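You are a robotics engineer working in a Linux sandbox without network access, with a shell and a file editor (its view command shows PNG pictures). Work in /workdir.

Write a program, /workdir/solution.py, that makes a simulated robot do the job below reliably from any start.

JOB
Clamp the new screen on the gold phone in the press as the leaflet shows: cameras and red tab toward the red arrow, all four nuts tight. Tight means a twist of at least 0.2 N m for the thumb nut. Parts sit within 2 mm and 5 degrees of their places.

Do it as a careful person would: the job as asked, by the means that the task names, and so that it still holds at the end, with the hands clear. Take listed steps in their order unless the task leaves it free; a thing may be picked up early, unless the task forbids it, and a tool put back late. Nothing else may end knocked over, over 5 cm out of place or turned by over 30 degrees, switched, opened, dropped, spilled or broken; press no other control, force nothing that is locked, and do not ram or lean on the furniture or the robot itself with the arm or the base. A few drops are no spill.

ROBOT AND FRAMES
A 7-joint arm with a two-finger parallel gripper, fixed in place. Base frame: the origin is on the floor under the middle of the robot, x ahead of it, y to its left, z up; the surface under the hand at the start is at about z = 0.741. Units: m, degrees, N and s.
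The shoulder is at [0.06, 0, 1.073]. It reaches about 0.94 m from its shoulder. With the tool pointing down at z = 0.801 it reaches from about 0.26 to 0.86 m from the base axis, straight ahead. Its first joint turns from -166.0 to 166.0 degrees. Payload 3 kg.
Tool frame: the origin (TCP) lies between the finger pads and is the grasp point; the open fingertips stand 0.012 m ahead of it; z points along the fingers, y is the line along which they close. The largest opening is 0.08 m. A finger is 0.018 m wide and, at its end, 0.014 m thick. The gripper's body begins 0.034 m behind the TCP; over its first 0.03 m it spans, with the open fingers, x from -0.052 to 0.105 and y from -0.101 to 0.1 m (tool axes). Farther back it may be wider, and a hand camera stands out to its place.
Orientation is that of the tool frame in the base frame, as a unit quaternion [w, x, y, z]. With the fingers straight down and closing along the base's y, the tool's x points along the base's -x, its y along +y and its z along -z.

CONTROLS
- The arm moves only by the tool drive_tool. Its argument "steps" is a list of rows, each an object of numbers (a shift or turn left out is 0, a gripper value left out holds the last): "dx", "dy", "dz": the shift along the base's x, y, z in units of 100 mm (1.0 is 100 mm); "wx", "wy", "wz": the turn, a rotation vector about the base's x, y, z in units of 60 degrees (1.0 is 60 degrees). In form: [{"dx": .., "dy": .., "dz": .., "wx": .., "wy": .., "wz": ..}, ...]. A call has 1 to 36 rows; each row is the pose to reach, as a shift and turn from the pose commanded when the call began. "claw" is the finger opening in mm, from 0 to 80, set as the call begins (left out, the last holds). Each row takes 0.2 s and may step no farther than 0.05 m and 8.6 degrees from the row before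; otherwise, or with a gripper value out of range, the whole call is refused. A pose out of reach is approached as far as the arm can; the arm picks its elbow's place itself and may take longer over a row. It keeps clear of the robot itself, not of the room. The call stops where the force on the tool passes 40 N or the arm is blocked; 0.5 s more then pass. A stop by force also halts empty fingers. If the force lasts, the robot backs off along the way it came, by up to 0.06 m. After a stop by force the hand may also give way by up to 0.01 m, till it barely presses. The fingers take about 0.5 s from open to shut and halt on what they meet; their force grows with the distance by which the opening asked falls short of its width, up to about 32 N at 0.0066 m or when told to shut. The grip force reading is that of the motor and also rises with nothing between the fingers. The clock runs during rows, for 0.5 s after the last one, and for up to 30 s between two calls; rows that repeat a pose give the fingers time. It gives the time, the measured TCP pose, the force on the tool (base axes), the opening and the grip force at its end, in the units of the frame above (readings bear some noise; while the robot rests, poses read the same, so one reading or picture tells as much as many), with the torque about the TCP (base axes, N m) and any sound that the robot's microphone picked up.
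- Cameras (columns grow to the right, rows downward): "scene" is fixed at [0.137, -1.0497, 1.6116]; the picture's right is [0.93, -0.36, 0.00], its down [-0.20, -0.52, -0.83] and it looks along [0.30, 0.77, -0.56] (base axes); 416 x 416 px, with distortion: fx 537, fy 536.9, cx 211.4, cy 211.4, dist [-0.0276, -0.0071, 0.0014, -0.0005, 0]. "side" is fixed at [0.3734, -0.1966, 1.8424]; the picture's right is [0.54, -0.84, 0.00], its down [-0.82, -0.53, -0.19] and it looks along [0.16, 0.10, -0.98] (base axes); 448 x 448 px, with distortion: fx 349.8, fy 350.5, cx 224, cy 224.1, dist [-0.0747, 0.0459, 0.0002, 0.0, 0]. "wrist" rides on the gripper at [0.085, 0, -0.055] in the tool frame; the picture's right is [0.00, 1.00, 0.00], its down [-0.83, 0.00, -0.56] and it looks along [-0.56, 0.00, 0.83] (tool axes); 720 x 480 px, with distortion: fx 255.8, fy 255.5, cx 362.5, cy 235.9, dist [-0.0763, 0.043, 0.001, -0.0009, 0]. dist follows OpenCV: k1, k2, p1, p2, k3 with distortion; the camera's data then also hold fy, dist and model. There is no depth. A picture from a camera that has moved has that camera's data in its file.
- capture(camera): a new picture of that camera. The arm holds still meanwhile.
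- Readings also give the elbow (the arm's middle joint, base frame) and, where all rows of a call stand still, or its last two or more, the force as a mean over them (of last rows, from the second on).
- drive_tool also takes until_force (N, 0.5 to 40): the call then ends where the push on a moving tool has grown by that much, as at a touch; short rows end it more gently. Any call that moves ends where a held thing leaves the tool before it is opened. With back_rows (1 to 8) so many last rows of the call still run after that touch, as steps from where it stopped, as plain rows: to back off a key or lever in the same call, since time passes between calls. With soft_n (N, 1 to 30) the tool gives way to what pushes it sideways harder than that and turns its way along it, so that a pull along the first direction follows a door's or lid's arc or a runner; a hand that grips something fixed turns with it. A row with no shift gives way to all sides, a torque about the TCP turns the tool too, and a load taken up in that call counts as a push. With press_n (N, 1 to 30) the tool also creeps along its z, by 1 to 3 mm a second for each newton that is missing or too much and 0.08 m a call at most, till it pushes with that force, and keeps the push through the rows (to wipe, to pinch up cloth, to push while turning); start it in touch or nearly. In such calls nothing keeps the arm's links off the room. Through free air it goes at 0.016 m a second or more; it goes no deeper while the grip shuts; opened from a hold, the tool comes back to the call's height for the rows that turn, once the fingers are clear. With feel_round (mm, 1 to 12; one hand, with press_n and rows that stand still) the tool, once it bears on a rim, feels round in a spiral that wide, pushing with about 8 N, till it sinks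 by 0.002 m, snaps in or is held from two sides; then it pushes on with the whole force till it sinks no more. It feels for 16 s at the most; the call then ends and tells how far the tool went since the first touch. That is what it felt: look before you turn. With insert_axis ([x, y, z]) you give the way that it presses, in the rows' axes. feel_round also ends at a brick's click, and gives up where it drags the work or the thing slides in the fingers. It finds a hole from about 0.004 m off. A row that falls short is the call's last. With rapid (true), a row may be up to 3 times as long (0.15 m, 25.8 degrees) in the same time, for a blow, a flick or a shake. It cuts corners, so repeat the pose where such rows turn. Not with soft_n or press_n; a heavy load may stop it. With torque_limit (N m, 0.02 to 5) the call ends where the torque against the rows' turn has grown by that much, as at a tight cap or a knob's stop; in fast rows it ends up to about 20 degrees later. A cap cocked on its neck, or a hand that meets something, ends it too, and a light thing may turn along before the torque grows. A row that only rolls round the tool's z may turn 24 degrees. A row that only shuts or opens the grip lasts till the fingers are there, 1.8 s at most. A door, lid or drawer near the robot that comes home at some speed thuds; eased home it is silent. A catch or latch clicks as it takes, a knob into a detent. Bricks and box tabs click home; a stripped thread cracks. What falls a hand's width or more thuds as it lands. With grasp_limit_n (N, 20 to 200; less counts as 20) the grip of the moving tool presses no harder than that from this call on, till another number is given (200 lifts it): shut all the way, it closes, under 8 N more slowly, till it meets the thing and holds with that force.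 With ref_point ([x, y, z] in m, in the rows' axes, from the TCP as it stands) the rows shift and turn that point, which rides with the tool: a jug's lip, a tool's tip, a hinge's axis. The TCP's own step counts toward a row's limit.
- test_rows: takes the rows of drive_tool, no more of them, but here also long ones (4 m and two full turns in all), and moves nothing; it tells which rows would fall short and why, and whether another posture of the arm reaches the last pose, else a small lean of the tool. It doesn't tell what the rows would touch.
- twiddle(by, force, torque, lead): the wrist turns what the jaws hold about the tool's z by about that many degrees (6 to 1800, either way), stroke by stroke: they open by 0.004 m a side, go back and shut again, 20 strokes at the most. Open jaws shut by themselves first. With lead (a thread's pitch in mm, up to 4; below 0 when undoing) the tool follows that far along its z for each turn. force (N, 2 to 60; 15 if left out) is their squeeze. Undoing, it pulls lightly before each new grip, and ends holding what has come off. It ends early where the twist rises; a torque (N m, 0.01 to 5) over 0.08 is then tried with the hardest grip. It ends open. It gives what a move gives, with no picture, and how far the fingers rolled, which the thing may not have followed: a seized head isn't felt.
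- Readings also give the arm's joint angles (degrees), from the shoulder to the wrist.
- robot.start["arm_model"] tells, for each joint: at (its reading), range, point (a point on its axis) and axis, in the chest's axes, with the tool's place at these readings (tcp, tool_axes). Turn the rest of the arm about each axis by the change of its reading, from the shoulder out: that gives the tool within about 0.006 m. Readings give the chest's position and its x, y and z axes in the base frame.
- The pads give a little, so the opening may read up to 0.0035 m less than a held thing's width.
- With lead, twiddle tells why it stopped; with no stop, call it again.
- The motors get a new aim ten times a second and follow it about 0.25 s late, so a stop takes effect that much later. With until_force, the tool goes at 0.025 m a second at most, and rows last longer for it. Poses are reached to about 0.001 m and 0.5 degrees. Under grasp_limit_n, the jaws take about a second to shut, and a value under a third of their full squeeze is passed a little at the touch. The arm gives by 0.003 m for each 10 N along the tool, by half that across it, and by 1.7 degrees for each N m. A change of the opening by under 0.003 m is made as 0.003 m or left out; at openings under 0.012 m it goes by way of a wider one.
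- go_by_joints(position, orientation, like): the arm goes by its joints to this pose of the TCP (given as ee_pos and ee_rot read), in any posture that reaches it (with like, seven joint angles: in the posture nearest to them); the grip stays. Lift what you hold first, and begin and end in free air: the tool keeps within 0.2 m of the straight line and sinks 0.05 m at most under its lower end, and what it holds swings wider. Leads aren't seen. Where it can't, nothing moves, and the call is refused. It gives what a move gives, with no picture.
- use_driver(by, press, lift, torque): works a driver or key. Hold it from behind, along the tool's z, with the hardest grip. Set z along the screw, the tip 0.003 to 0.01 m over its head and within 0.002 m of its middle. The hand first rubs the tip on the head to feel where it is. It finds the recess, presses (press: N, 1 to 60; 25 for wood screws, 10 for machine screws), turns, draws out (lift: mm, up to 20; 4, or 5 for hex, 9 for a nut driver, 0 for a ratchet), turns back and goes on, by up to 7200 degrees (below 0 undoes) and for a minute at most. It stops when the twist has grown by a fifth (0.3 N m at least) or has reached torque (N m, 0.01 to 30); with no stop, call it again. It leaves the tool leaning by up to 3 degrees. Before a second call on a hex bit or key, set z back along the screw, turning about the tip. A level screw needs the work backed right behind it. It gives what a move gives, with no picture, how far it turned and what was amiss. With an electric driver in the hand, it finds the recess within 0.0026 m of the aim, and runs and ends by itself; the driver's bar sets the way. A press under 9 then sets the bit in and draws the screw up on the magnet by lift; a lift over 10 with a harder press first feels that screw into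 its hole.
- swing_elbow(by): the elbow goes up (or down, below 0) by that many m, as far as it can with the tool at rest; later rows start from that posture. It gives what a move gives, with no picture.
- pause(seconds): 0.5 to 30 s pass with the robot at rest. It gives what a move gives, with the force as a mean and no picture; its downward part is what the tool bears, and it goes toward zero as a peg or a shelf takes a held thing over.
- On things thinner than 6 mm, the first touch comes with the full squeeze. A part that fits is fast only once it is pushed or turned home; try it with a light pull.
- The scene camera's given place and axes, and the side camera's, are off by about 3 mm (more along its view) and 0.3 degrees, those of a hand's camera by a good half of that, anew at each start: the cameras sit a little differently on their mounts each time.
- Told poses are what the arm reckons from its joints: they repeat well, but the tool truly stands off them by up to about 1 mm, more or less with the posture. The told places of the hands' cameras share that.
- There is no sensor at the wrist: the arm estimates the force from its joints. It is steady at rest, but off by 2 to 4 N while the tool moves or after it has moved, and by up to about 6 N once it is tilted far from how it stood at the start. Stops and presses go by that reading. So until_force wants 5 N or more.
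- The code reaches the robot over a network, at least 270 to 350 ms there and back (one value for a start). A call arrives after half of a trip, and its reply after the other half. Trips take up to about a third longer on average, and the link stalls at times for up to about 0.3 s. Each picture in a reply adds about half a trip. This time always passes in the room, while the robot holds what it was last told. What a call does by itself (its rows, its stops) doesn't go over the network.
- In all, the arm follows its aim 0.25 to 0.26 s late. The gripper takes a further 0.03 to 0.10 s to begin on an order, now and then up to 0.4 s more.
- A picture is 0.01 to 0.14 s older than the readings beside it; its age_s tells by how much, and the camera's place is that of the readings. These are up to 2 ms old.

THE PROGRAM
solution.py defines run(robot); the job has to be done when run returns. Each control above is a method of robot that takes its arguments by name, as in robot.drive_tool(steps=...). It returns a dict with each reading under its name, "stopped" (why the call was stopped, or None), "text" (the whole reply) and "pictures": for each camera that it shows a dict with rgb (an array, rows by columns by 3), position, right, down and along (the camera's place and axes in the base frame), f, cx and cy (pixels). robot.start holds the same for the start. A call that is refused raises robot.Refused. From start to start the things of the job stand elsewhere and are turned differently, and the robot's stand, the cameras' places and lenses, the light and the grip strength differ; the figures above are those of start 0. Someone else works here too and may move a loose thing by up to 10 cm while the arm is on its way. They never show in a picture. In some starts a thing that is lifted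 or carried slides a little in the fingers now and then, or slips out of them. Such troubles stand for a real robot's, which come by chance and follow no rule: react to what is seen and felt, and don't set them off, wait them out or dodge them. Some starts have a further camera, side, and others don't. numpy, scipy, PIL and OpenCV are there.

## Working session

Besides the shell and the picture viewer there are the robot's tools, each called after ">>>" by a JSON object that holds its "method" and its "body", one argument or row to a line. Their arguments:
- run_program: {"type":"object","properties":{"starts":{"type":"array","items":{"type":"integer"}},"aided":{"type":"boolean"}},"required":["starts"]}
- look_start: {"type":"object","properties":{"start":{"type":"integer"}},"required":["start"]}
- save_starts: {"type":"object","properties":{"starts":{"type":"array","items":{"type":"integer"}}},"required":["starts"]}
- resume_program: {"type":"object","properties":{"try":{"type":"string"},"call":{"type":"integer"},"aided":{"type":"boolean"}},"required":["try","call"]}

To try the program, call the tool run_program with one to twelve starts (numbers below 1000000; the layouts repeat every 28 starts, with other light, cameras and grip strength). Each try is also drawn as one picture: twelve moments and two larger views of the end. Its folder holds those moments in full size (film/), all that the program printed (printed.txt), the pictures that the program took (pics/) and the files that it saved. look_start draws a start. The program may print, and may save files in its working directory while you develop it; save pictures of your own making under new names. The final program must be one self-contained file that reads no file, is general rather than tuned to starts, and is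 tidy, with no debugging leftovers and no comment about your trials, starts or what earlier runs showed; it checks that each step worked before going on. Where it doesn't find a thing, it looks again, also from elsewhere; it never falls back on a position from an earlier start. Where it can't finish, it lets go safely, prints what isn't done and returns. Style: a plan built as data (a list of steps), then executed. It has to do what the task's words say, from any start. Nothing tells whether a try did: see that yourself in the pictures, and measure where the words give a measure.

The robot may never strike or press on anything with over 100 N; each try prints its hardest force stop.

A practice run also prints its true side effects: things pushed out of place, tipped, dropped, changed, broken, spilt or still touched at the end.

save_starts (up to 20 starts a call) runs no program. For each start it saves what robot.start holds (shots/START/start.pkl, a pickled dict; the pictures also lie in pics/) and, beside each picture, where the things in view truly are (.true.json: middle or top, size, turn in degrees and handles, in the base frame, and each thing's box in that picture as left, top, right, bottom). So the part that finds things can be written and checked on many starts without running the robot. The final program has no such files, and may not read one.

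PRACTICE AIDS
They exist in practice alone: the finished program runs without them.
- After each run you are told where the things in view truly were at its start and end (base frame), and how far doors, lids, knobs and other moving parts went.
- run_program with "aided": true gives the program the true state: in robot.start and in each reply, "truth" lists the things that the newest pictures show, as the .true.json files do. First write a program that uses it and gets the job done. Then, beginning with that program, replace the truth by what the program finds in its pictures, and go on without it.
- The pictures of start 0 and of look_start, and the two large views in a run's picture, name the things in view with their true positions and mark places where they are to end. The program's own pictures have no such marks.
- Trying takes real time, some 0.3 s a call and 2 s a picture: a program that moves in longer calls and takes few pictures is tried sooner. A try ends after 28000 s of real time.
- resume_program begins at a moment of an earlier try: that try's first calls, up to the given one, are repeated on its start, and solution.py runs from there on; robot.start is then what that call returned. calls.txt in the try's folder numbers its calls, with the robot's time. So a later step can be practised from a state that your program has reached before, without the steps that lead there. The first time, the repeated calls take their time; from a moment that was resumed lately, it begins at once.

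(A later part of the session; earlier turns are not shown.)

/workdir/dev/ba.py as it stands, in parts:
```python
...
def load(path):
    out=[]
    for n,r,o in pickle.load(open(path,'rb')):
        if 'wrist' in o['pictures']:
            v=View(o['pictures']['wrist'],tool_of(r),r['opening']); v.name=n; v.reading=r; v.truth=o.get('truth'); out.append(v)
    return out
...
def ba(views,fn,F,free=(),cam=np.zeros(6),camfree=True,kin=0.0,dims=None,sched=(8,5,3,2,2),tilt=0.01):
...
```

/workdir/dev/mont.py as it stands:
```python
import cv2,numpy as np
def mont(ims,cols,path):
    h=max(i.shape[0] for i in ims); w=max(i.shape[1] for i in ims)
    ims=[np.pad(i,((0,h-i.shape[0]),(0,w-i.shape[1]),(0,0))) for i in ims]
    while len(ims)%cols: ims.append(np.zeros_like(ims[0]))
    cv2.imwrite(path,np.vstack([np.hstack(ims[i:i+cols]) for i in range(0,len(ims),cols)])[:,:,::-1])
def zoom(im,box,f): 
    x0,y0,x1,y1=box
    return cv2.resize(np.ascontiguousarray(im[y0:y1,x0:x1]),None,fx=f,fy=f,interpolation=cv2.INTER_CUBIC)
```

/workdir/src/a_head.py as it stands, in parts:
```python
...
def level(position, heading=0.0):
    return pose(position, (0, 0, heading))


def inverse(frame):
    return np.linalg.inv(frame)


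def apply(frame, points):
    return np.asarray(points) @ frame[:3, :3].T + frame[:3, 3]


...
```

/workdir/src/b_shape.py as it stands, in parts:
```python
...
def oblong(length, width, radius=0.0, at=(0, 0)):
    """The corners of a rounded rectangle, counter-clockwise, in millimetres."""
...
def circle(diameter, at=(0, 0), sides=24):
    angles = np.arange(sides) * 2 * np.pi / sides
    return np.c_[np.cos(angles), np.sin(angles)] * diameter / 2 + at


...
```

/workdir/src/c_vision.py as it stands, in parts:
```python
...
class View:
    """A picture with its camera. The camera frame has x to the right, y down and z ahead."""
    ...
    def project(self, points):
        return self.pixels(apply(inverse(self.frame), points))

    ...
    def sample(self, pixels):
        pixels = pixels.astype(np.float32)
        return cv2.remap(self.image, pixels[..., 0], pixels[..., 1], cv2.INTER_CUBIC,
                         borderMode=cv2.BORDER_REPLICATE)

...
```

```bash
cd /workdir && cat dev/e4.py dev/e6.py; cut -c1-260 runs/009_start19/printed.txt | head -120
```

```text
SH=dict(base=base_shape(),mould=mould_shape(),phone=phone_shape(),screen=screen_shape(),pad=pad_shape(),plate=plate_shape(),buffer=buffer_shape(),nut=nut_shape())
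NAME=dict(mould='phone mould',phone='opened gold phone',screen='new screen',pad='pressure pad',plate='pressure plate',buffer='rubber buffer',nut='thumb nut')
GZ=dict(mould=13.5,phone=9,screen=10,pad=13.5,plate=21.5,buffer=14,nut=14.5)
WID=dict(mould=44,phone=58,screen=58,pad=57,plate=16,buffer=18,nut=27)
SEAT=dict(mould=15,phone=25.3,screen=33.3,pad=36,plate=46,buffer=54,nut=77)
def P(F): return '%s yaw %.2f rv %s'%((F[:3,3]*1000).round(2),yaw_of(F),Rotation.from_matrix((level((0,0,0),-yaw_of(F))@F)[:3,:3]).as_rotvec(degrees=True)[:2].round(2))
def run(robot):
    a=A(robot); a.T=robot.start['truth']; B=a.truth('press base')
    V=[]
    for yaw,lean in ((-90,0),(-90,20),(0,0),(0,-20),(90,0)):
        a.go(hand(B[:3,3]+[0,0,0.13],yaw,lean)); V.append(a.cap('cal'))
    B,q,n=fit(V,SH['base'],B,[30,30,5,.02,.02,30],mount=[3,3,3,.3,.3,.3],reaches=(10,6,4,3,2,2))
    M=inverse(V[0].told)@V[0].frame; print('base',P(B),q,n,P(M))
    def look(n):
        v=a.cap(n); v.frame=v.told@M; return v
    stack=[]
    def do(kind,k=0,at=(0,0)):
        nonlocal B
        F=a.truth(NAME[kind],k); sh=SH[kind]; rnd=kind in('buffer','nut')
        if rnd: F=level(F[:3,3],0)
        G=pose((0,0,GZ[kind]*MM))@DOWN
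        if not rnd and abs(wrap(yaw_of(F)))>100: G=level((0,0,0),180)@G
        a.go(shifted(F@G,[0,0,.87-(F@G)[2,3]]),claw=min(80,WID[kind]+20))
        a.go(shifted(F@G,[0,0,.04])); v=look('pre'+kind)
        F,q,n=fit([v],sh,F,[10,10,2,1,1,.01 if rnd else 10]); print(kind,'found',P(F),round(q,2),n)
        a.go(F@G,'down',step=0.01); T=tool_of(a.last); a.claw(0,'grip',grasp_limit_n=20 if kind in('screen','pad','buffer') else 200)
        H=inverse(T)@F
        a.by([0,0,20],step=0.01); a.go(shifted(a.aim,[0,0,.88-a.aim[2,3]]),'lifted')
        S=pose(np.r_[at,SEAT[kind]]*MM)
        if rnd: S=S@level((0,0,0),-yaw_of(B))
        elif kind in('mould','pad','plate') and abs(wrap(yaw_of(B@S@inverse(H)@DOWN)))>100: S=S@level((0,0,0),180)
        hov={'plate':.036,'buffer':.028,'nut':.005}.get(kind,.020)
        T=B@S@inverse(H); a.go(shifted(T,[0,0,.88-T[2,3]])); 
        for it in range(2):
            a.go(shifted(B@S@inverse(H),[0,0,hov]),step=0.015); v=look('hover'+kind); T=tool_of(a.last)
            F,q,n=fit([v],sh,T@H,[3,3,.5 if rnd else 3,3,3,.01 if rnd else 3],reaches=(5,3,2)); print('  inhand shift',P(inverse(T@H)@F),round(q,2),n); H=inverse(T)@F
            B2,q,n=fit([v],SH['base'],B,[3,3,.5,.02,.02,3],[(sh,F)]+stack,reaches=(4,3,2)); print('  base shift',P(inverse(B)@B2),round(q,2),n); B=B2
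        T=B@S@inverse(H); a.go(shifted(T,[0,0,hov]),'aligned')
        a.go(shifted(T,[0,0,-.004]),step=0.003,hold=0,until_force=7); a.say('insert',T)
        v=look('seated'+kind)
        if kind=='nut': return a
        a.claw(min(80,WID[kind]+12),'open'); a.by([0,0,40],step=0.01); a.go(shifted(a.aim,[0,0,.88-a.aim[2,3]])); v=look('after'+kind)
        F,q,n=fit([v],sh,B@S,[3,3,3,2,2,.01 if rnd else 3],[(SH['base'],B)]+stack,reaches=(5,3,2)); print('  placed',P(inverse(B)@F),round(q,2),n)
        stack.append((sh,F)); a.save()
    for kind in ('mould','phone','screen','pad','plate'): do(kind)
    for k in range(4): do('buffer',k,POSTS[k])
    do('nut',0,POSTS[0]); a.save()
def say(a,tag):
    r=a.last; m=tool_of(r)
    print(tag,'t=%.0f'%r['time'],'p',(m[:3,3]*1000).round(1),'yaw %.1f'%yaw_of(m@DOWN),'aim %.1f'%yaw_of(a.aim@DOWN),'F',r['ft_force'],'Mz',r['moment'][2],'op',r['opening'],'g',r['grip_force'],'j',r['joint angles'][2],r['joint angles'][6],(r['stopped'] or '')[:150],[l for l in r['text'].split('\n') if 'sound' in l or 'hear' in l])
def run(robot):
    a=A(robot); say(a,'start'); p=a.aim[:3,3].copy(); p[2]-=0.0005; y0=0
    def nutz():
        o=robot.capture(camera='side'); print('    ',[(t['name'][:9],t['foot_top_z'],t['yaw'],t['tilt']) for t in o['truth'] if t['centre'][2]>0.79 and t['centre'][0]>0.64 and t['name']!='leaflet'])
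    def roll(y,dz,**k):
        n=int(np.ceil(abs(y)/20)); rows=[dict(wz=y/60*i/n,dz=dz*10*i/n) for i in range(1,n+1)]
        a.last=robot.drive_tool(steps=rows,**k); a.aim=shifted(a.aim,[0,0,dz])@pose(turn=(0,0,-y))
        if a.last['stopped']: a.aim=tool_of(a.last)
    a.go(hand(p,0)); roll(-80,-0.0002); say(a,'first')
    for i in range(19):
        a.claw(35); roll(160,0); a.claw(0)
        if i<12:
            roll(-160,-0.00044,torque_limit=0.3); say(a,'stroke%d'%i)
        else:
            for j in range(4):
                roll(-40,-0.0001,torque_limit=0.6); say(a,'  part%d'%i)
                if a.last['stopped'] or abs(a.last['moment'][2])>0.5: break
            if j<3: break
        if i%3==0 or i>=12: nutz()
    nutz(); a.claw(35); say(a,'open')
start t=297 p [694.   25.1 833.1] yaw 0.5 aim 0.5 F [0.2, 1.7, 0.7] Mz 0.13 op 0.026 g 37.8 j -19.7 -10.1 stopped in row 4: the force on the tool changed by as much as was asked; the commanded pose now lies on the row's line, as far along as the tool got []
first t=300 p [694.3  25.5 832.9] yaw -80.0 aim -80.0 F [-2.1, 1.4, 1.4] Mz 0.1 op 0.026 g 38.0 j -33.4 63.2  []
stroke0 t=308 p [694.2  25.5 831.9] yaw -80.3 aim -80.0 F [-2.0, 3.5, 1.9] Mz 0.03 op 0.0252 g 37.4 j -34.0 62.4  []
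     [('pressure ', [0.788, 0.814], -90.0, 0), ('rubber bu', [0.796, 0.812], 17.0, 0), ('thumb nut', [0.817, 0.832], 173.0, 0)]
stroke1 t=315 p [694.3  24.9 832.3] yaw 55.5 aim 55.5 F [-1.2, -0.1, 0.5] Mz 0.17 op 0.026 g 37.8 j -8.2 -58.2 stopped in row 3: the torque grew by the amount asked; the commanded pose is now the measured one []
stroke2 t=322 p [694.4  25.  831.8] yaw 55.0 aim 55.5 F [-0.1, -1.5, -0.4] Mz 0.17 op 0.0252 g 38.6 j -8.6 -58.2  []
stroke3 t=329 p [694.3  24.9 832. ] yaw 55.4 aim 55.5 F [-0.2, -0.4, 1.8] Mz 0.02 op 0.026 g 37.6 j -7.2 -57.4  []
     [('pressure ', [0.788, 0.814], -90.0, 0), ('rubber bu', [0.796, 0.812], 17.0, 0), ('thumb nut', [0.816, 0.831], -173.0, 0)]
stroke4 t=338 p [694.4  25.1 830.9] yaw 55.4 aim 55.5 F [0.1, 0.5, 0.3] Mz 0.02 op 0.0255 g 37.5 j -8.8 -58.2  []
stroke5 t=346 p [694.4  25.3 830.9] yaw 55.4 aim 55.5 F [0.2, 0.5, -0.6] Mz -0.04 op 0.0257 g 38.2 j -8.4 -58.4  []
stroke6 t=354 p [694.3  25.1 830. ] yaw 136.7 aim 136.7 F [0.6, -1.2, 1.2] Mz 0.16 op 0.026 g 38.0 j 7.2 -129.8 stopped in row 5: the torque grew by the amount asked; the commanded pose is now the measured one []
     [('pressure ', [0.788, 0.814], -90.0, 0), ('rubber bu', [0.796, 0.812], 17.0, 0), ('thumb nut', [0.815, 0.83], 147.0, 0)]
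stroke7 t=364 p [694.5  24.6 829.9] yaw 141.2 aim 141.2 F [-2.0, -0.7, 0.9] Mz 0.03 op 0.026 g 37.9 j 74.3 -99.9 stopped in row 7: the torque grew by the amount asked; the commanded pose is now the measured one []
stroke8 t=370 p [694.5  24.8 829.8] yaw -156.2 aim -156.2 F [0.1, 1.9, -0.8] Mz 0.11 op 0.026 g 37.6 j 80.8 -161.5 stopped in row 3: the torque grew by the amount asked; the commanded pose is now the measured one []
stroke9 t=376 p [694.2  25.  829.1] yaw 90.8 aim -156.2 F [-0.2, 0.3, 0.9] Mz -0.12 op 0.0252 g 38.3 j 79.1 -48.7  []
     [('pressure ', [0.788, 0.814], -90.0, 0), ('rubber bu', [0.796, 0.812], 17.0, 0), ('thumb nut', [0.814, 0.829], -160.0, 0)]
stroke10 t=385 p [694.2  24.1 829.2] yaw 90.6 aim -156.2 F [-0.3, -2.0, 0.8] Mz 0.01 op 0.026 g 38.1 j 75.1 -49.2  []
stroke11 t=392 p [694.3  24.5 828.5] yaw 91.0 aim -156.2 F [0.0, -1.4, 0.7] Mz 0.03 op 0.0255 g 38.1 j 76.5 -49.3  []
  part12 t=399 p [694.5  25.  828.4] yaw -149.4 aim -36.2 F [-1.2, -0.8, 0.8] Mz 0.12 op 0.026 g 38.1 j 79.5 -168.4  []
  part12 t=400 p [694.8  24.5 828.1] yaw 171.1 aim -76.2 F [0.2, -0.4, 2.0] Mz 0.01 op 0.026 g 38.1 j 78.8 -128.7  []
  part12 t=401 p [694.7  24.2 828. ] yaw 130.9 aim -116.2 F [1.8, 0.1, 0.0] Mz -0.15 op 0.026 g 38.0 j 78.0 -88.8  []
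  part12 t=402 p [694.4  24.1 827.9] yaw 90.6 aim -156.2 F [-3.0, -1.6, -1.5] Mz -0.04 op 0.026 g 37.6 j 76.9 -48.8  []
     [('pressure ', [0.788, 0.814], -90.0, 0), ('rubber bu', [0.796, 0.812], 17.0, 0), ('thumb nut', [0.812, 0.827], 80.0, 0)]
  part13 t=409 p [694.7  24.8 827.9] yaw -149.1 aim -36.2 F [0.2, -0.1, 1.8] Mz 0.23 op 0.0257 g 38.2 j 79.5 -168.7  []
  part13 t=410 p [694.8  24.5 827.8] yaw 170.8 aim -76.2 F [-1.5, -0.2, -0.8] Mz 0.11 op 0.0257 g 38.2 j 78.8 -128.6  []
  part13 t=412 p [694.7  24.2 827.7] yaw 131.0 aim -116.2 F [1.0, 0.9, 1.5] Mz 0.05 op 0.0257 g 38.2 j 77.9 -88.9  []
  part13 t=413 p [694.4  24.1 827.6] yaw 90.7 aim -156.2 F [-0.5, -3.4, -0.1] Mz 0.18 op 0.0257 g 38.1 j 76.9 -49.0  []
     [('pressure ', [0.788, 0.814], -90.0, 0), ('rubber bu', [0.796, 0.812], 17.0, 0), ('thumb nut', [0.812, 0.827], -81.0, 0)]
  part14 t=420 p [694.4  24.6 827.7] yaw -149.1 aim -36.2 F [-0.2, 1.1, 1.3] Mz 0.14 op 0.0257 g 37.9 j 79.6 -168.5  []
  part14 t=421 p [694.4  24.6 827.6] yaw 170.9 aim -76.2 F [-0.6, -1.8, 0.0] Mz 0.06 op 0.0257 g 38.7 j 78.8 -128.6  []
  part14 t=422 p [694.1  24.8 827.7] yaw 131.0 aim -116.2 F [-0.5, -0.8, 1.4] Mz 0.04 op 0.0257 g 37.7 j 78.0 -88.8  []
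  part14 t=424 p [694.1  24.8 827.6] yaw 91.0 aim -156.2 F [-1.3, 0.1, 1.5] Mz 0.26 op 0.0257 g 38.2 j 76.9 -49.3  []
     [('pressure ', [0.787, 0.817], -90.0, 2), ('rubber bu', [0.795, 0.812], 16.0, 1), ('thumb nut', [0.811, 0.826], 119.0, 0)]
  part15 t=430 p [694.2  25.  827.4] yaw -149.1 aim -36.2 F [0.3, 0.3, -2.0] Mz 0.13 op 0.026 g 37.8 j 79.6 -168.5  []
  part15 t=431 p [694.3  24.8 827.3] yaw 170.9 aim -76.2 F [-0.4, -0.6, 0.6] Mz -0.14 op 0.026 g 38.0 j 78.8 -128.7  []
  part15 t=433 p [694.2  24.6 827.2] yaw 130.9 aim -116.2 F [0.0, -1.1, 1.1] Mz 0.0 op 0.026 g 37.9 j 78.0 -88.7  []
  part15 t=434 p [694.   24.1 827. ] yaw 90.9 aim -156.2 F [-1.2, -3.2, 1.0] Mz 0.06 op 0.026 g 38.0 j 77.0 -49.2  []
     [('pressure ', [0.786, 0.82], -90.0, 4), ('rubber bu', [0.795, 0.811], 15.0, 2), ('thumb nut', [0.811, 0.826], -41.0, 0)]
  part16 t=441 p [694.1  24.5 826.6] yaw -149.3 aim -36.2 F [-0.4, 0.9, 1.8] Mz -0.03 op 0.0252 g 38.3 j 79.6 -168.6  []
  part16 t=442 p [694.3  24.5 826.5] yaw 171.1 aim -76.2 F [-0.1, 0.2, 0.7] Mz 0.24 op 0.0252 g 37.9 j 78.8 -128.9  []
  part16 t=444 p [694.2  24.4 826.4] yaw 131.1 aim -116.2 F [-0.7, 0.6, 0.6] Mz 0.2 op 0.0252 g 37.2 j 78.0 -89.1  []
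  part16 t=445 p [694.1  24.4 826.3] yaw 91.5 aim -156.2 F [-0.7, -0.8, 0.9] Mz 0.36 op 0.0252 g 37.9 j 77.1 -49.8  []
     [('pressure ', [0.785, 0.821], -90.0, 5), ('rubber bu', [0.794, 0.811], 15.0, 3), ('thumb nut', [0.811, 0.826], 164.0, 0)]
  part17 t=453 p [693.9  24.4 826.6] yaw -148.9 aim -36.2 F [1.6, -0.8, 1.2] Mz 0.29 op 0.0252 g 38.1 j 79.6 -169.0  []
  part17 t=454 p [693.9  24.5 826.6] yaw 170.8 aim -76.2 F [0.1, -0.2, 1.4] Mz -0.09 op 0.026 g 37.5 j 79.0 -128.6  []
  part17 t=455 p [693.9  24.6 826.5] yaw 152.1 aim 152.1 F [-1.1, 0.2, 2.4] Mz 0.0 op 0.026 g 38.4 j 78.5 -109.9 stopped in row 2: the torque grew by the amount asked; the commanded pose is now the measured one []
     [('pressure ', [0.784, 0.823], -90.0, 6), ('rubber bu', [0.793, 0.811], 15.0, 3), ('thumb nut', [0.811, 0.826], 142.0, 0)]
open t=457 p [693.9  24.5 826.6] yaw 152.3 aim 152.1 F [-0.1, 0.4, 2.3] Mz 0.15 op 0.0348 g 0.1 j 78.5 -110.1  []
```

```bash
cd /workdir && ls runs/009_start19 runs/009_start19/film | head -40; head -c 2500 view/summ.txt; echo; cat dev/summ.py dev/t3.py; ls shots/0 shots/0/pics; python3 -c "
import json;d=json.load(open('shots/0/pics/000_scene.true.json'));print(type(d)); 
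for t in (d if isinstance(d,list) else d['things'])[:40]: print(t)" | cut -c1-260
```

```text
runs/009_start19:
calls.txt
film
film.png
pics
printed.txt
solution.py

runs/009_start19/film:
00_295s.png
01_312s.png
02_329s.png
03_329s.png
04_348s.png
05_367s.png
06_388s.png
07_409s.png
08_431s.png
09_431s.png
10_455s.png
11_457s.png
0 [0.4495, 0.005, 1.0202] [0.0, 0.0, 1.0, 0.0] ['scene', 'wrist', 'side'] {'scene': (416, 416), 'wrist': (480, 720), 'side': (448, 448)} chest [-0.0001, -0.0, 1.0731] wf 255.8
     press base [0.742, -0.014, 0.78] [0.18, 0.124, 0.077] -93.0 0 [0.742, 0.819]
     phone mould [0.752, 0.265, 0.755] [0.136, 0.069, 0.026] -93.0 0 [0.742, 0.768]
     opened gold phone [0.552, 0.262, 0.76] [0.124, 0.058, 0.008] -71.0 0 [0.756, 0.764]
     new screen [0.666, 0.225, 0.757] [0.124, 0.058, 0.003] -93.0 0 [0.756, 0.759]
     pressure pad [0.56, -0.051, 0.747] [0.123, 0.057, 0.01] -69.0 0 [0.742, 0.752]
     pressure plate [0.725, -0.2, 0.755] [0.144, 0.116, 0.026] 1.0 0 [0.742, 0.768]
     rubber buffer [0.634, -0.031, 0.75] [0.018, 0.017, 0.016] 86.0 0 [0.742, 0.758]
     rubber buffer [0.619, 0.05, 0.75] [0.018, 0.017, 0.016] -163.0 0 [0.742, 0.758]
     rubber buffer [0.52, -0.269, 0.75] [0.018, 0.017, 0.016] 167.0 0 [0.742, 0.758]
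     rubber buffer [0.397, -0.224, 0.748] [0.018, 0.017, 0.016] -139.0 0 [0.74, 0.756]
     thumb nut [0.573, 0.08, 0.749] [0.027, 0.026, 0.015] 130.0 0 [0.742, 0.757]
     thumb nut [0.768, -0.353, 0.749] [0.027, 0.026, 0.015] -104.0 0 [0.742, 0.757]
     thumb nut [0.564, -0.169, 0.749] [0.027, 0.026, 0.015] 6.0 0 [0.742, 0.757]
     thumb nut [0.581, -0.305, 0.749] [0.027, 0.026, 0.015] -137.0 0 [0.742, 0.757]
     phone rest [0.552, 0.262, 0.749] [0.1, 0.044, 0.014] -71.0 0 [0.742, 0.756]
     screen rest [0.666, 0.225, 0.749] [0.1, 0.044, 0.014] -93.0 0 [0.742, 0.756]
1 [0.3558, 0.3306, 1.0306] [0.0, 0.001, 1.0, 0.001] ['scene', 'wrist', 'side'] {'scene': (416, 416), 'wrist': (480, 720), 'side': (448, 448)} chest [0.0001, 0.0, 1.073] wf 255.8
     press base [0.66, 0.084, 0.78] [0.18, 0.124, 0.077] -82.0 0 [0.742, 0.819]
     phone mould [0.734, 0.387, 0.755] [0.136, 0.069, 0.026] 84.0 0 [0.742, 0.768]
     opened gold phone [0.462, 0.23, 0.76] [0.124, 0.058, 0.008] -59.0 2 [0.753, 0.766]
     new screen [0.633, 0.346, 0.757] [0.124, 0.058, 0.003] -78.0 0 [0.756, 0.759]
     pressure pad [0.528, -0.124, 0.747] [0.123, 0.057, 0.01] -62.0 0 [0.742, 0.752]
     pressure plate [0.711, -0.141, 0.755] [0.144, 0.116, 0.026] -96.0 0 [0.742, 0.768]
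     rubber buffer [0.487, 0.088, 0.75] [0.018, 0.017, 0.016] 161.0 0 [0.742, 0.758]
     rubber buffer [0.537, 0.059, 0.75] [0.018, 0.017, 0.016] 76.0 0 [0.742, 0.758]
     rubber buffer [0.579, 0.219, 0.75] [0.018, 0.017, 0.016] 98.0 0 [0.742, 0.758]
     rubber buffer [0.491, -0.03, 0.75] [0.01
import pickle, json, glob, numpy as np, cv2
for s in range(28):
    d=pickle.load(open(f'shots/{s}/start.pkl','rb'))
    th={}
    best=[]
    for c in d['pictures']:
        t=json.load(open(f'shots/{s}/pics/000_{c}.true.json'))['things']
        if len(t)>len(best): best=t
    print(s, d['ee_pos'], d['ee_rot'], list(d['pictures']), {c:v['rgb'].shape[:2] for c,v in d['pictures'].items()}, 'chest',d['chest position'], 'wf',d['pictures']['wrist']['f'])
    for t in best:
        print('    ',t['name'],t['centre'],t['size'],t['yaw'],t['tilt'],t['foot_top_z'])
exec(open('dev/ba.py').read())
from cam0 import grid
L=pickle.load(open('runs/006_start20/log.pkl','rb'))
ims=[]
for i,ax,off in ((1,0,0),(4,1,0)):
    v=View(L[i][2]['pictures']['scene']); T=tool_of(L[i][1]); hx,hy,res=.13,.1,.0003
    X,Y=np.meshgrid(np.arange(-hx,hx+1e-9,res),np.arange(hy,-hy-1e-9,-res))
    P=np.zeros(X.shape+(3,)); P[...,ax]=X; P[...,2]=-(Y+0.07)
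    print(apply(inverse(T),v.frame[:3,3]))
    ims.append(grid(np.clip(v.sample(v.project(apply(T,P))),0,255).astype(np.uint8),hx,hy,res))
mont(ims,2,'view/a.png')
V=[v for v in load('runs/006_start20/log.pkl') if v.name=='leaf']
def rays(v,px):
    K=np.array([[v.focal[0],0,v.centre[0]],[0,v.focal[1],v.centre[1]],[0,0,1]])
    n=cv2.undistortPointsIter(px.reshape(-1,1,2).astype(np.float64),K,v.dist,None,None,(3,30,1e-7)).reshape(-1,2)
    return unit(np.c_[n,np.ones(len(n))])@v.frame[:3,:3].T
pts=[]
for a,b in ((V[0],V[1]),(V[2],V[3])):
    ga,gb=[cv2.cvtColor(v.image.astype(np.uint8),cv2.COLOR_RGB2GRAY) for v in (a,b)]
    p=cv2.goodFeaturesToTrack(ga,800,0.01,5); q,st,_=cv2.calcOpticalFlowPyrLK(ga,gb,p,None,winSize=(15,15),maxLevel=4)
    r1,r2=rays(a,p),rays(b,q); o1,o2=a.frame[:3,3],b.frame[:3,3]
    n=np.cross(r1,r2); t=np.sum(np.cross(o2-o1,r2)*n,1)/np.maximum(np.sum(n*n,1),1e-12); P=o1+t[:,None]*r1
    e=np.linalg.norm(b.project(P)-q[:,0],axis=1); ok=(e<0.7)&(t>.1)&(t<.8)&(st[:,0]>0); pts.append(P[ok])
P=np.vstack(pts); Q=apply(inverse(level([.636,.777,.74],46)),P); Q=Q[(Q[:,2]>0.02)&(abs(Q[:,1])<.2)&(abs(Q[:,0])<.15)]
for _ in range(5):
    A=np.c_[Q[:,2],Q[:,1],np.ones(len(Q))]; c=np.linalg.lstsq(A,Q[:,0],rcond=None)[0]; r=A@c-Q[:,0]; Q=Q[abs(r)<max(2*r.std(),.004)]
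print(len(Q),c,np.degrees(np.arctan(c[0])),r.std(),Q.min(0),Q.max(0))
v=V[1]; F=level([.636,.777,.74],46)@pose([c[2],0,0],(0,np.degrees(np.arctan(c[0])),0)); hx,hy,res=.22,.2,.0007
X,Y=np.meshgrid(np.arange(-hx,hx+1e-9,res),np.arange(hy,-hy-1e-9,-res)); 
mont([grid(np.clip(v.sample(v.project(apply(F,np.stack([0*X,-X,Y+.15],-1)))),0,255).astype(np.uint8),hx,hy,res,.05) for v in (V[1],View(L[0][2]['pictures']['scene']))],2,'view/b.png')
shots/0:
pics
start.pkl

shots/0/pics:
000_scene.json
000_scene.png
000_scene.true.json
000_side.json
000_side.png
000_side.true.json
000_wrist.json
000_wrist.png
000_wrist.true.json
<class 'dict'>
{'name': 'press base', 'centre': [0.742, -0.014, 0.78], 'size': [0.18, 0.124, 0.077], 'yaw': -93.0, 'tilt': 0, 'foot_top_z': [0.742, 0.819], 'box': [244, 193, 312, 253]}
{'name': 'phone mould', 'centre': [0.752, 0.265, 0.755], 'size': [0.136, 0.069, 0.026], 'yaw': -93.0, 'tilt': 0, 'foot_top_z': [0.742, 0.768], 'box': [220, 162, 257, 193]}
{'name': 'opened gold phone', 'centre': [0.552, 0.262, 0.76], 'size': [0.124, 0.058, 0.008], 'yaw': -71.0, 'tilt': 0, 'foot_top_z': [0.756, 0.764], 'box': [159, 178, 197, 202]}
{'name': 'new screen', 'centre': [0.666, 0.225, 0.757], 'size': [0.124, 0.058, 0.003], 'yaw': -93.0, 'tilt': 0, 'foot_top_z': [0.756, 0.759], 'box': [202, 177, 233, 201]}
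{'name': 'pressure pad', 'centre': [0.56, -0.051, 0.747], 'size': [0.123, 0.057, 0.01], 'yaw': -69.0, 'tilt': 0, 'foot_top_z': [0.742, 0.752], 'box': [197, 236, 244, 268]}
{'name': 'pressure plate', 'centre': [0.725, -0.2, 0.755], 'size': [0.144, 0.116, 0.026], 'yaw': 1.0, 'tilt': 0, 'foot_top_z': [0.742, 0.768], 'box': [269, 251, 342, 296]}
{'name': 'rubber buffer', 'centre': [0.634, -0.031, 0.75], 'size': [0.018, 0.017, 0.016], 'yaw': 86.0, 'tilt': 0, 'foot_top_z': [0.742, 0.758], 'box': [239, 236, 246, 244]}
{'name': 'rubber buffer', 'centre': [0.619, 0.05, 0.75], 'size': [0.018, 0.017, 0.016], 'yaw': -163.0, 'tilt': 0, 'foot_top_z': [0.742, 0.758], 'box': [223, 220, 230, 229]}
{'name': 'rubber buffer', 'centre': [0.52, -0.269, 0.75], 'size': [0.018, 0.017, 0.016], 'yaw': 167.0, 'tilt': 0, 'foot_top_z': [0.742, 0.758], 'box': [237, 306, 245, 316]}
{'name': 'rubber buffer', 'centre': [0.397, -0.224, 0.748], 'size': [0.018, 0.017, 0.016], 'yaw': -139.0, 'tilt': 0, 'foot_top_z': [0.74, 0.756], 'box': [178, 308, 187, 319]}
{'name': 'thumb nut', 'centre': [0.573, 0.08, 0.749], 'size': [0.027, 0.026, 0.015], 'yaw': 130.0, 'tilt': 0, 'foot_top_z': [0.742, 0.757], 'box': [201, 218, 211, 227]}
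{'name': 'thumb nut', 'centre': [0.768, -0.353, 0.749], 'size': [0.027, 0.026, 0.015], 'yaw': -104.0, 'tilt': 0, 'foot_top_z': [0.742, 0.757], 'box': [350, 301, 362, 312]}
{'name': 'thumb nut', 'centre': [0.564, -0.169, 0.749], 'size': [0.027, 0.026, 0.015], 'yaw': 6.0, 'tilt': 0, 'foot_top_z': [0.742, 0.757], 'box': [235, 273, 246, 284]}
{'name': 'thumb nut', 'centre': [0.581, -0.305, 0.749], 'size': [0.027, 0.026, 0.015], 'yaw': -137.0, 'tilt': 0, 'foot_top_z': [0.742, 0.757], 'box': [267, 309, 279, 320]}
{'name': 'phone rest', 'centre': [0.552, 0.262, 0.749], 'size': [0.1, 0.044, 0.014], 'yaw': -71.0, 'tilt': 0, 'foot_top_z': [0.742, 0.756], 'box': [163, 188, 194, 203]}
{'name': 'screen rest', 'centre': [0.666, 0.225, 0.749], 'size': [0.1, 0.044, 0.014], 'yaw': -93.0, 'tilt': 0, 'foot_top_z': [0.742, 0.756], 'box': [214, 198, 230, 202]}
```

View /workdir/start0/pics/000_wrist.png

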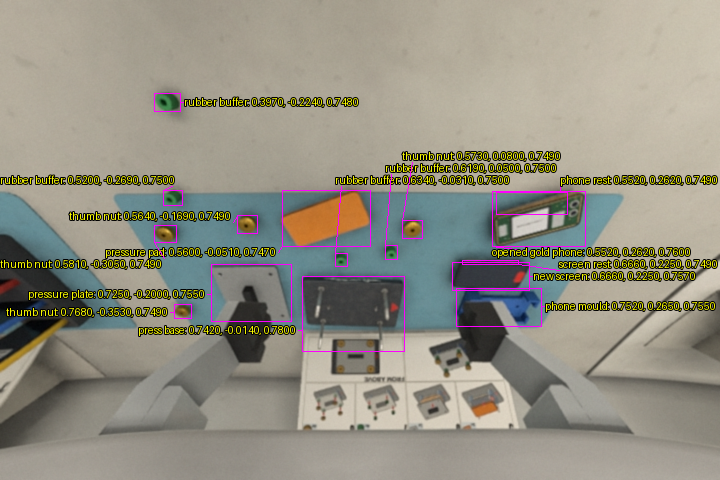

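```bash
cd /workdir && grep -c leaflet view/summ.txt; grep leaflet view/summ.txt | head -30; python3 - <<'E'
import json,glob
names={}
for f in glob.glob('shots/*/pics/*.true.json'):
    d=json.load(open(f))
    for t in d['things']: names[t['name']]=names.get(t['name'],0)+1
print(names, d.keys())
import pickle
d=pickle.load(open('shots/3/start.pkl','rb')); print(d.keys()); print(d['arm_model']); print(d['text'][:1500])
E
ls view
```

```text
0
{'press base': 84, 'phone mould': 84, 'opened gold phone': 84, 'new screen': 84, 'pressure pad': 84, 'pressure plate': 84, 'rubber buffer': 336, 'thumb nut': 336, 'phone rest': 42, 'screen rest': 39, 'green phone': 15, 'red phone': 9} dict_keys(['time_s', 'things'])
dict_keys(['stopped', 'text', 'time', 'ee_pos', 'ee_rot', 'ft_force', 'moment', 'opening', 'grip_force', 'joint angles', 'elbow', 'chest position', 'chest axes', 'pictures', 'arm_model'])
{'at': [34.54, -5.85, 0.04, 132.36, -0.02, 53.5, 34.63], 'range': [[-164.0, 164.0], [-99.0, 99.0], [-164.0, 164.0], [6.0, 174.0], [-164.0, 164.0], [-33.0, 179.0], [-209.0, 119.0]], 'point': [[0.06, 0.0, 0.0], [0.06, 0.0, 0.0], [0.0335, -0.0183, 0.3144], [0.1011, 0.0283, 0.3228], [0.3956, 0.2314, 0.1606], [0.3956, 0.2314, 0.1606], [0.468, 0.2813, 0.0536]], 'axis': [[0.0, 0.0, 1.0], [-0.567, 0.8237, 0.0], [-0.0839, -0.0578, 0.9948], [-0.5676, 0.8233, -0.0001], [0.6618, 0.4562, -0.5949], [-0.5678, 0.8232, -0.0004], [0.0001, -0.0005, -1.0]], 'slides': [False, False, False, False, False, False, False], 'tcp': [0.468, 0.2812, -0.0464], 'tool_axes': [[-1.0, 0.0006, -0.0001], [0.0006, 1.0, -0.0005], [0.0001, -0.0005, -1.0]]}
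time: 0.0
ee_pos: [0.4683, 0.281, 1.0266]
ee_rot: [0.0, 0.0, 1.0, 0.0]
ft_force: [0.0, 0.0, 0.0]
moment: [0.0, 0.0, 0.0]
opening: 0.08
grip_force: 0.2
joint angles: [34.5, -5.8, 0.0, 132.4, 0.0, 53.5, 34.6]
elbow: [0.101, 0.0278, 1.3959]
chest position: [0.0001, 0.0002, 1.0731]
chest axes: [[1.0, -0.0002, 0.0], [0.0002, 1.0, 0.0], [0.0, 0.0, 1.0]]
a.png
b.png
s0.png
s1.png
summ.txt
w0.png
w1.png
w2.png
w3.png
```

```bash
cd /workdir && cat > dev/truth.py <<'E'
import json,pickle,numpy as np
KIND={'press base':'base','phone mould':'mould','opened gold phone':'phone','new screen':'screen','pressure pad':'pad','pressure plate':'plate','rubber buffer':'buffer','thumb nut':'nut','phone rest':'rest','screen rest':'rest'}
def start(s): return pickle.load(open(f'shots/{s}/start.pkl','rb'))
def things(s):
    best=[]
    for c in start(s)['pictures']:
        for t in json.load(open(f'shots/{s}/pics/000_{c}.true.json'))['things']:
            if not any(u['name']==t['name'] and u['centre']==t['centre'] for u in best): best.append(t)
    return best
E
cat > dev/lay.py <<'E'
exec(open('dev/ba.py').read()); from truth import *
import sys
ims=[]
for s in range(28):
    d=start(s); v=View(d['pictures']['side' if 'side' in d['pictures'] else 'scene'])
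    T=things(s); b=[t for t in T if t['name']=='press base'][0]['centre']; az=np.arctan2(b[1],b[0]-.06); az=np.round(az/np.pi*4)*np.pi/4 if 0 else az
    res=.002; U,W=np.meshgrid(np.arange(.5,-.5,-res),np.arange(1.05,.3,-res))
    R=level((.06,0,0),np.degrees(az)); P=apply(R,np.stack([W,U,0*U+.745],-1))
    im=np.clip(v.sample(v.project(P)),0,255).astype(np.uint8).copy()
    def px(p): q=apply(inverse(R),np.c_[p[:,:2],np.zeros(len(p))]); return np.c_[(.5-q[:,1])/res,(1.05-q[:,0])/res].astype(np.int32)
    for r in (.8,.85): cv2.polylines(im,[px(circle(2*r,(.06,0),200))],True,(255,0,0),1)
    for t in T:
        F=level(t['centre'],t['yaw']); o=oblong(*t['size'][:2]); cv2.polylines(im,[px(apply(F,np.c_[o,0*o[:,0]]))],True,(255,255,0),1)
    cv2.putText(im,'%d az%.0f'%(s,np.degrees(az)),(5,365),0,.7,(255,0,255),2); ims.append(im)
mont(ims[:16],4,'view/a.png'); mont(ims[16:],4,'view/b.png')
E
python3 dev/lay.py
```

```text
(no output)
```

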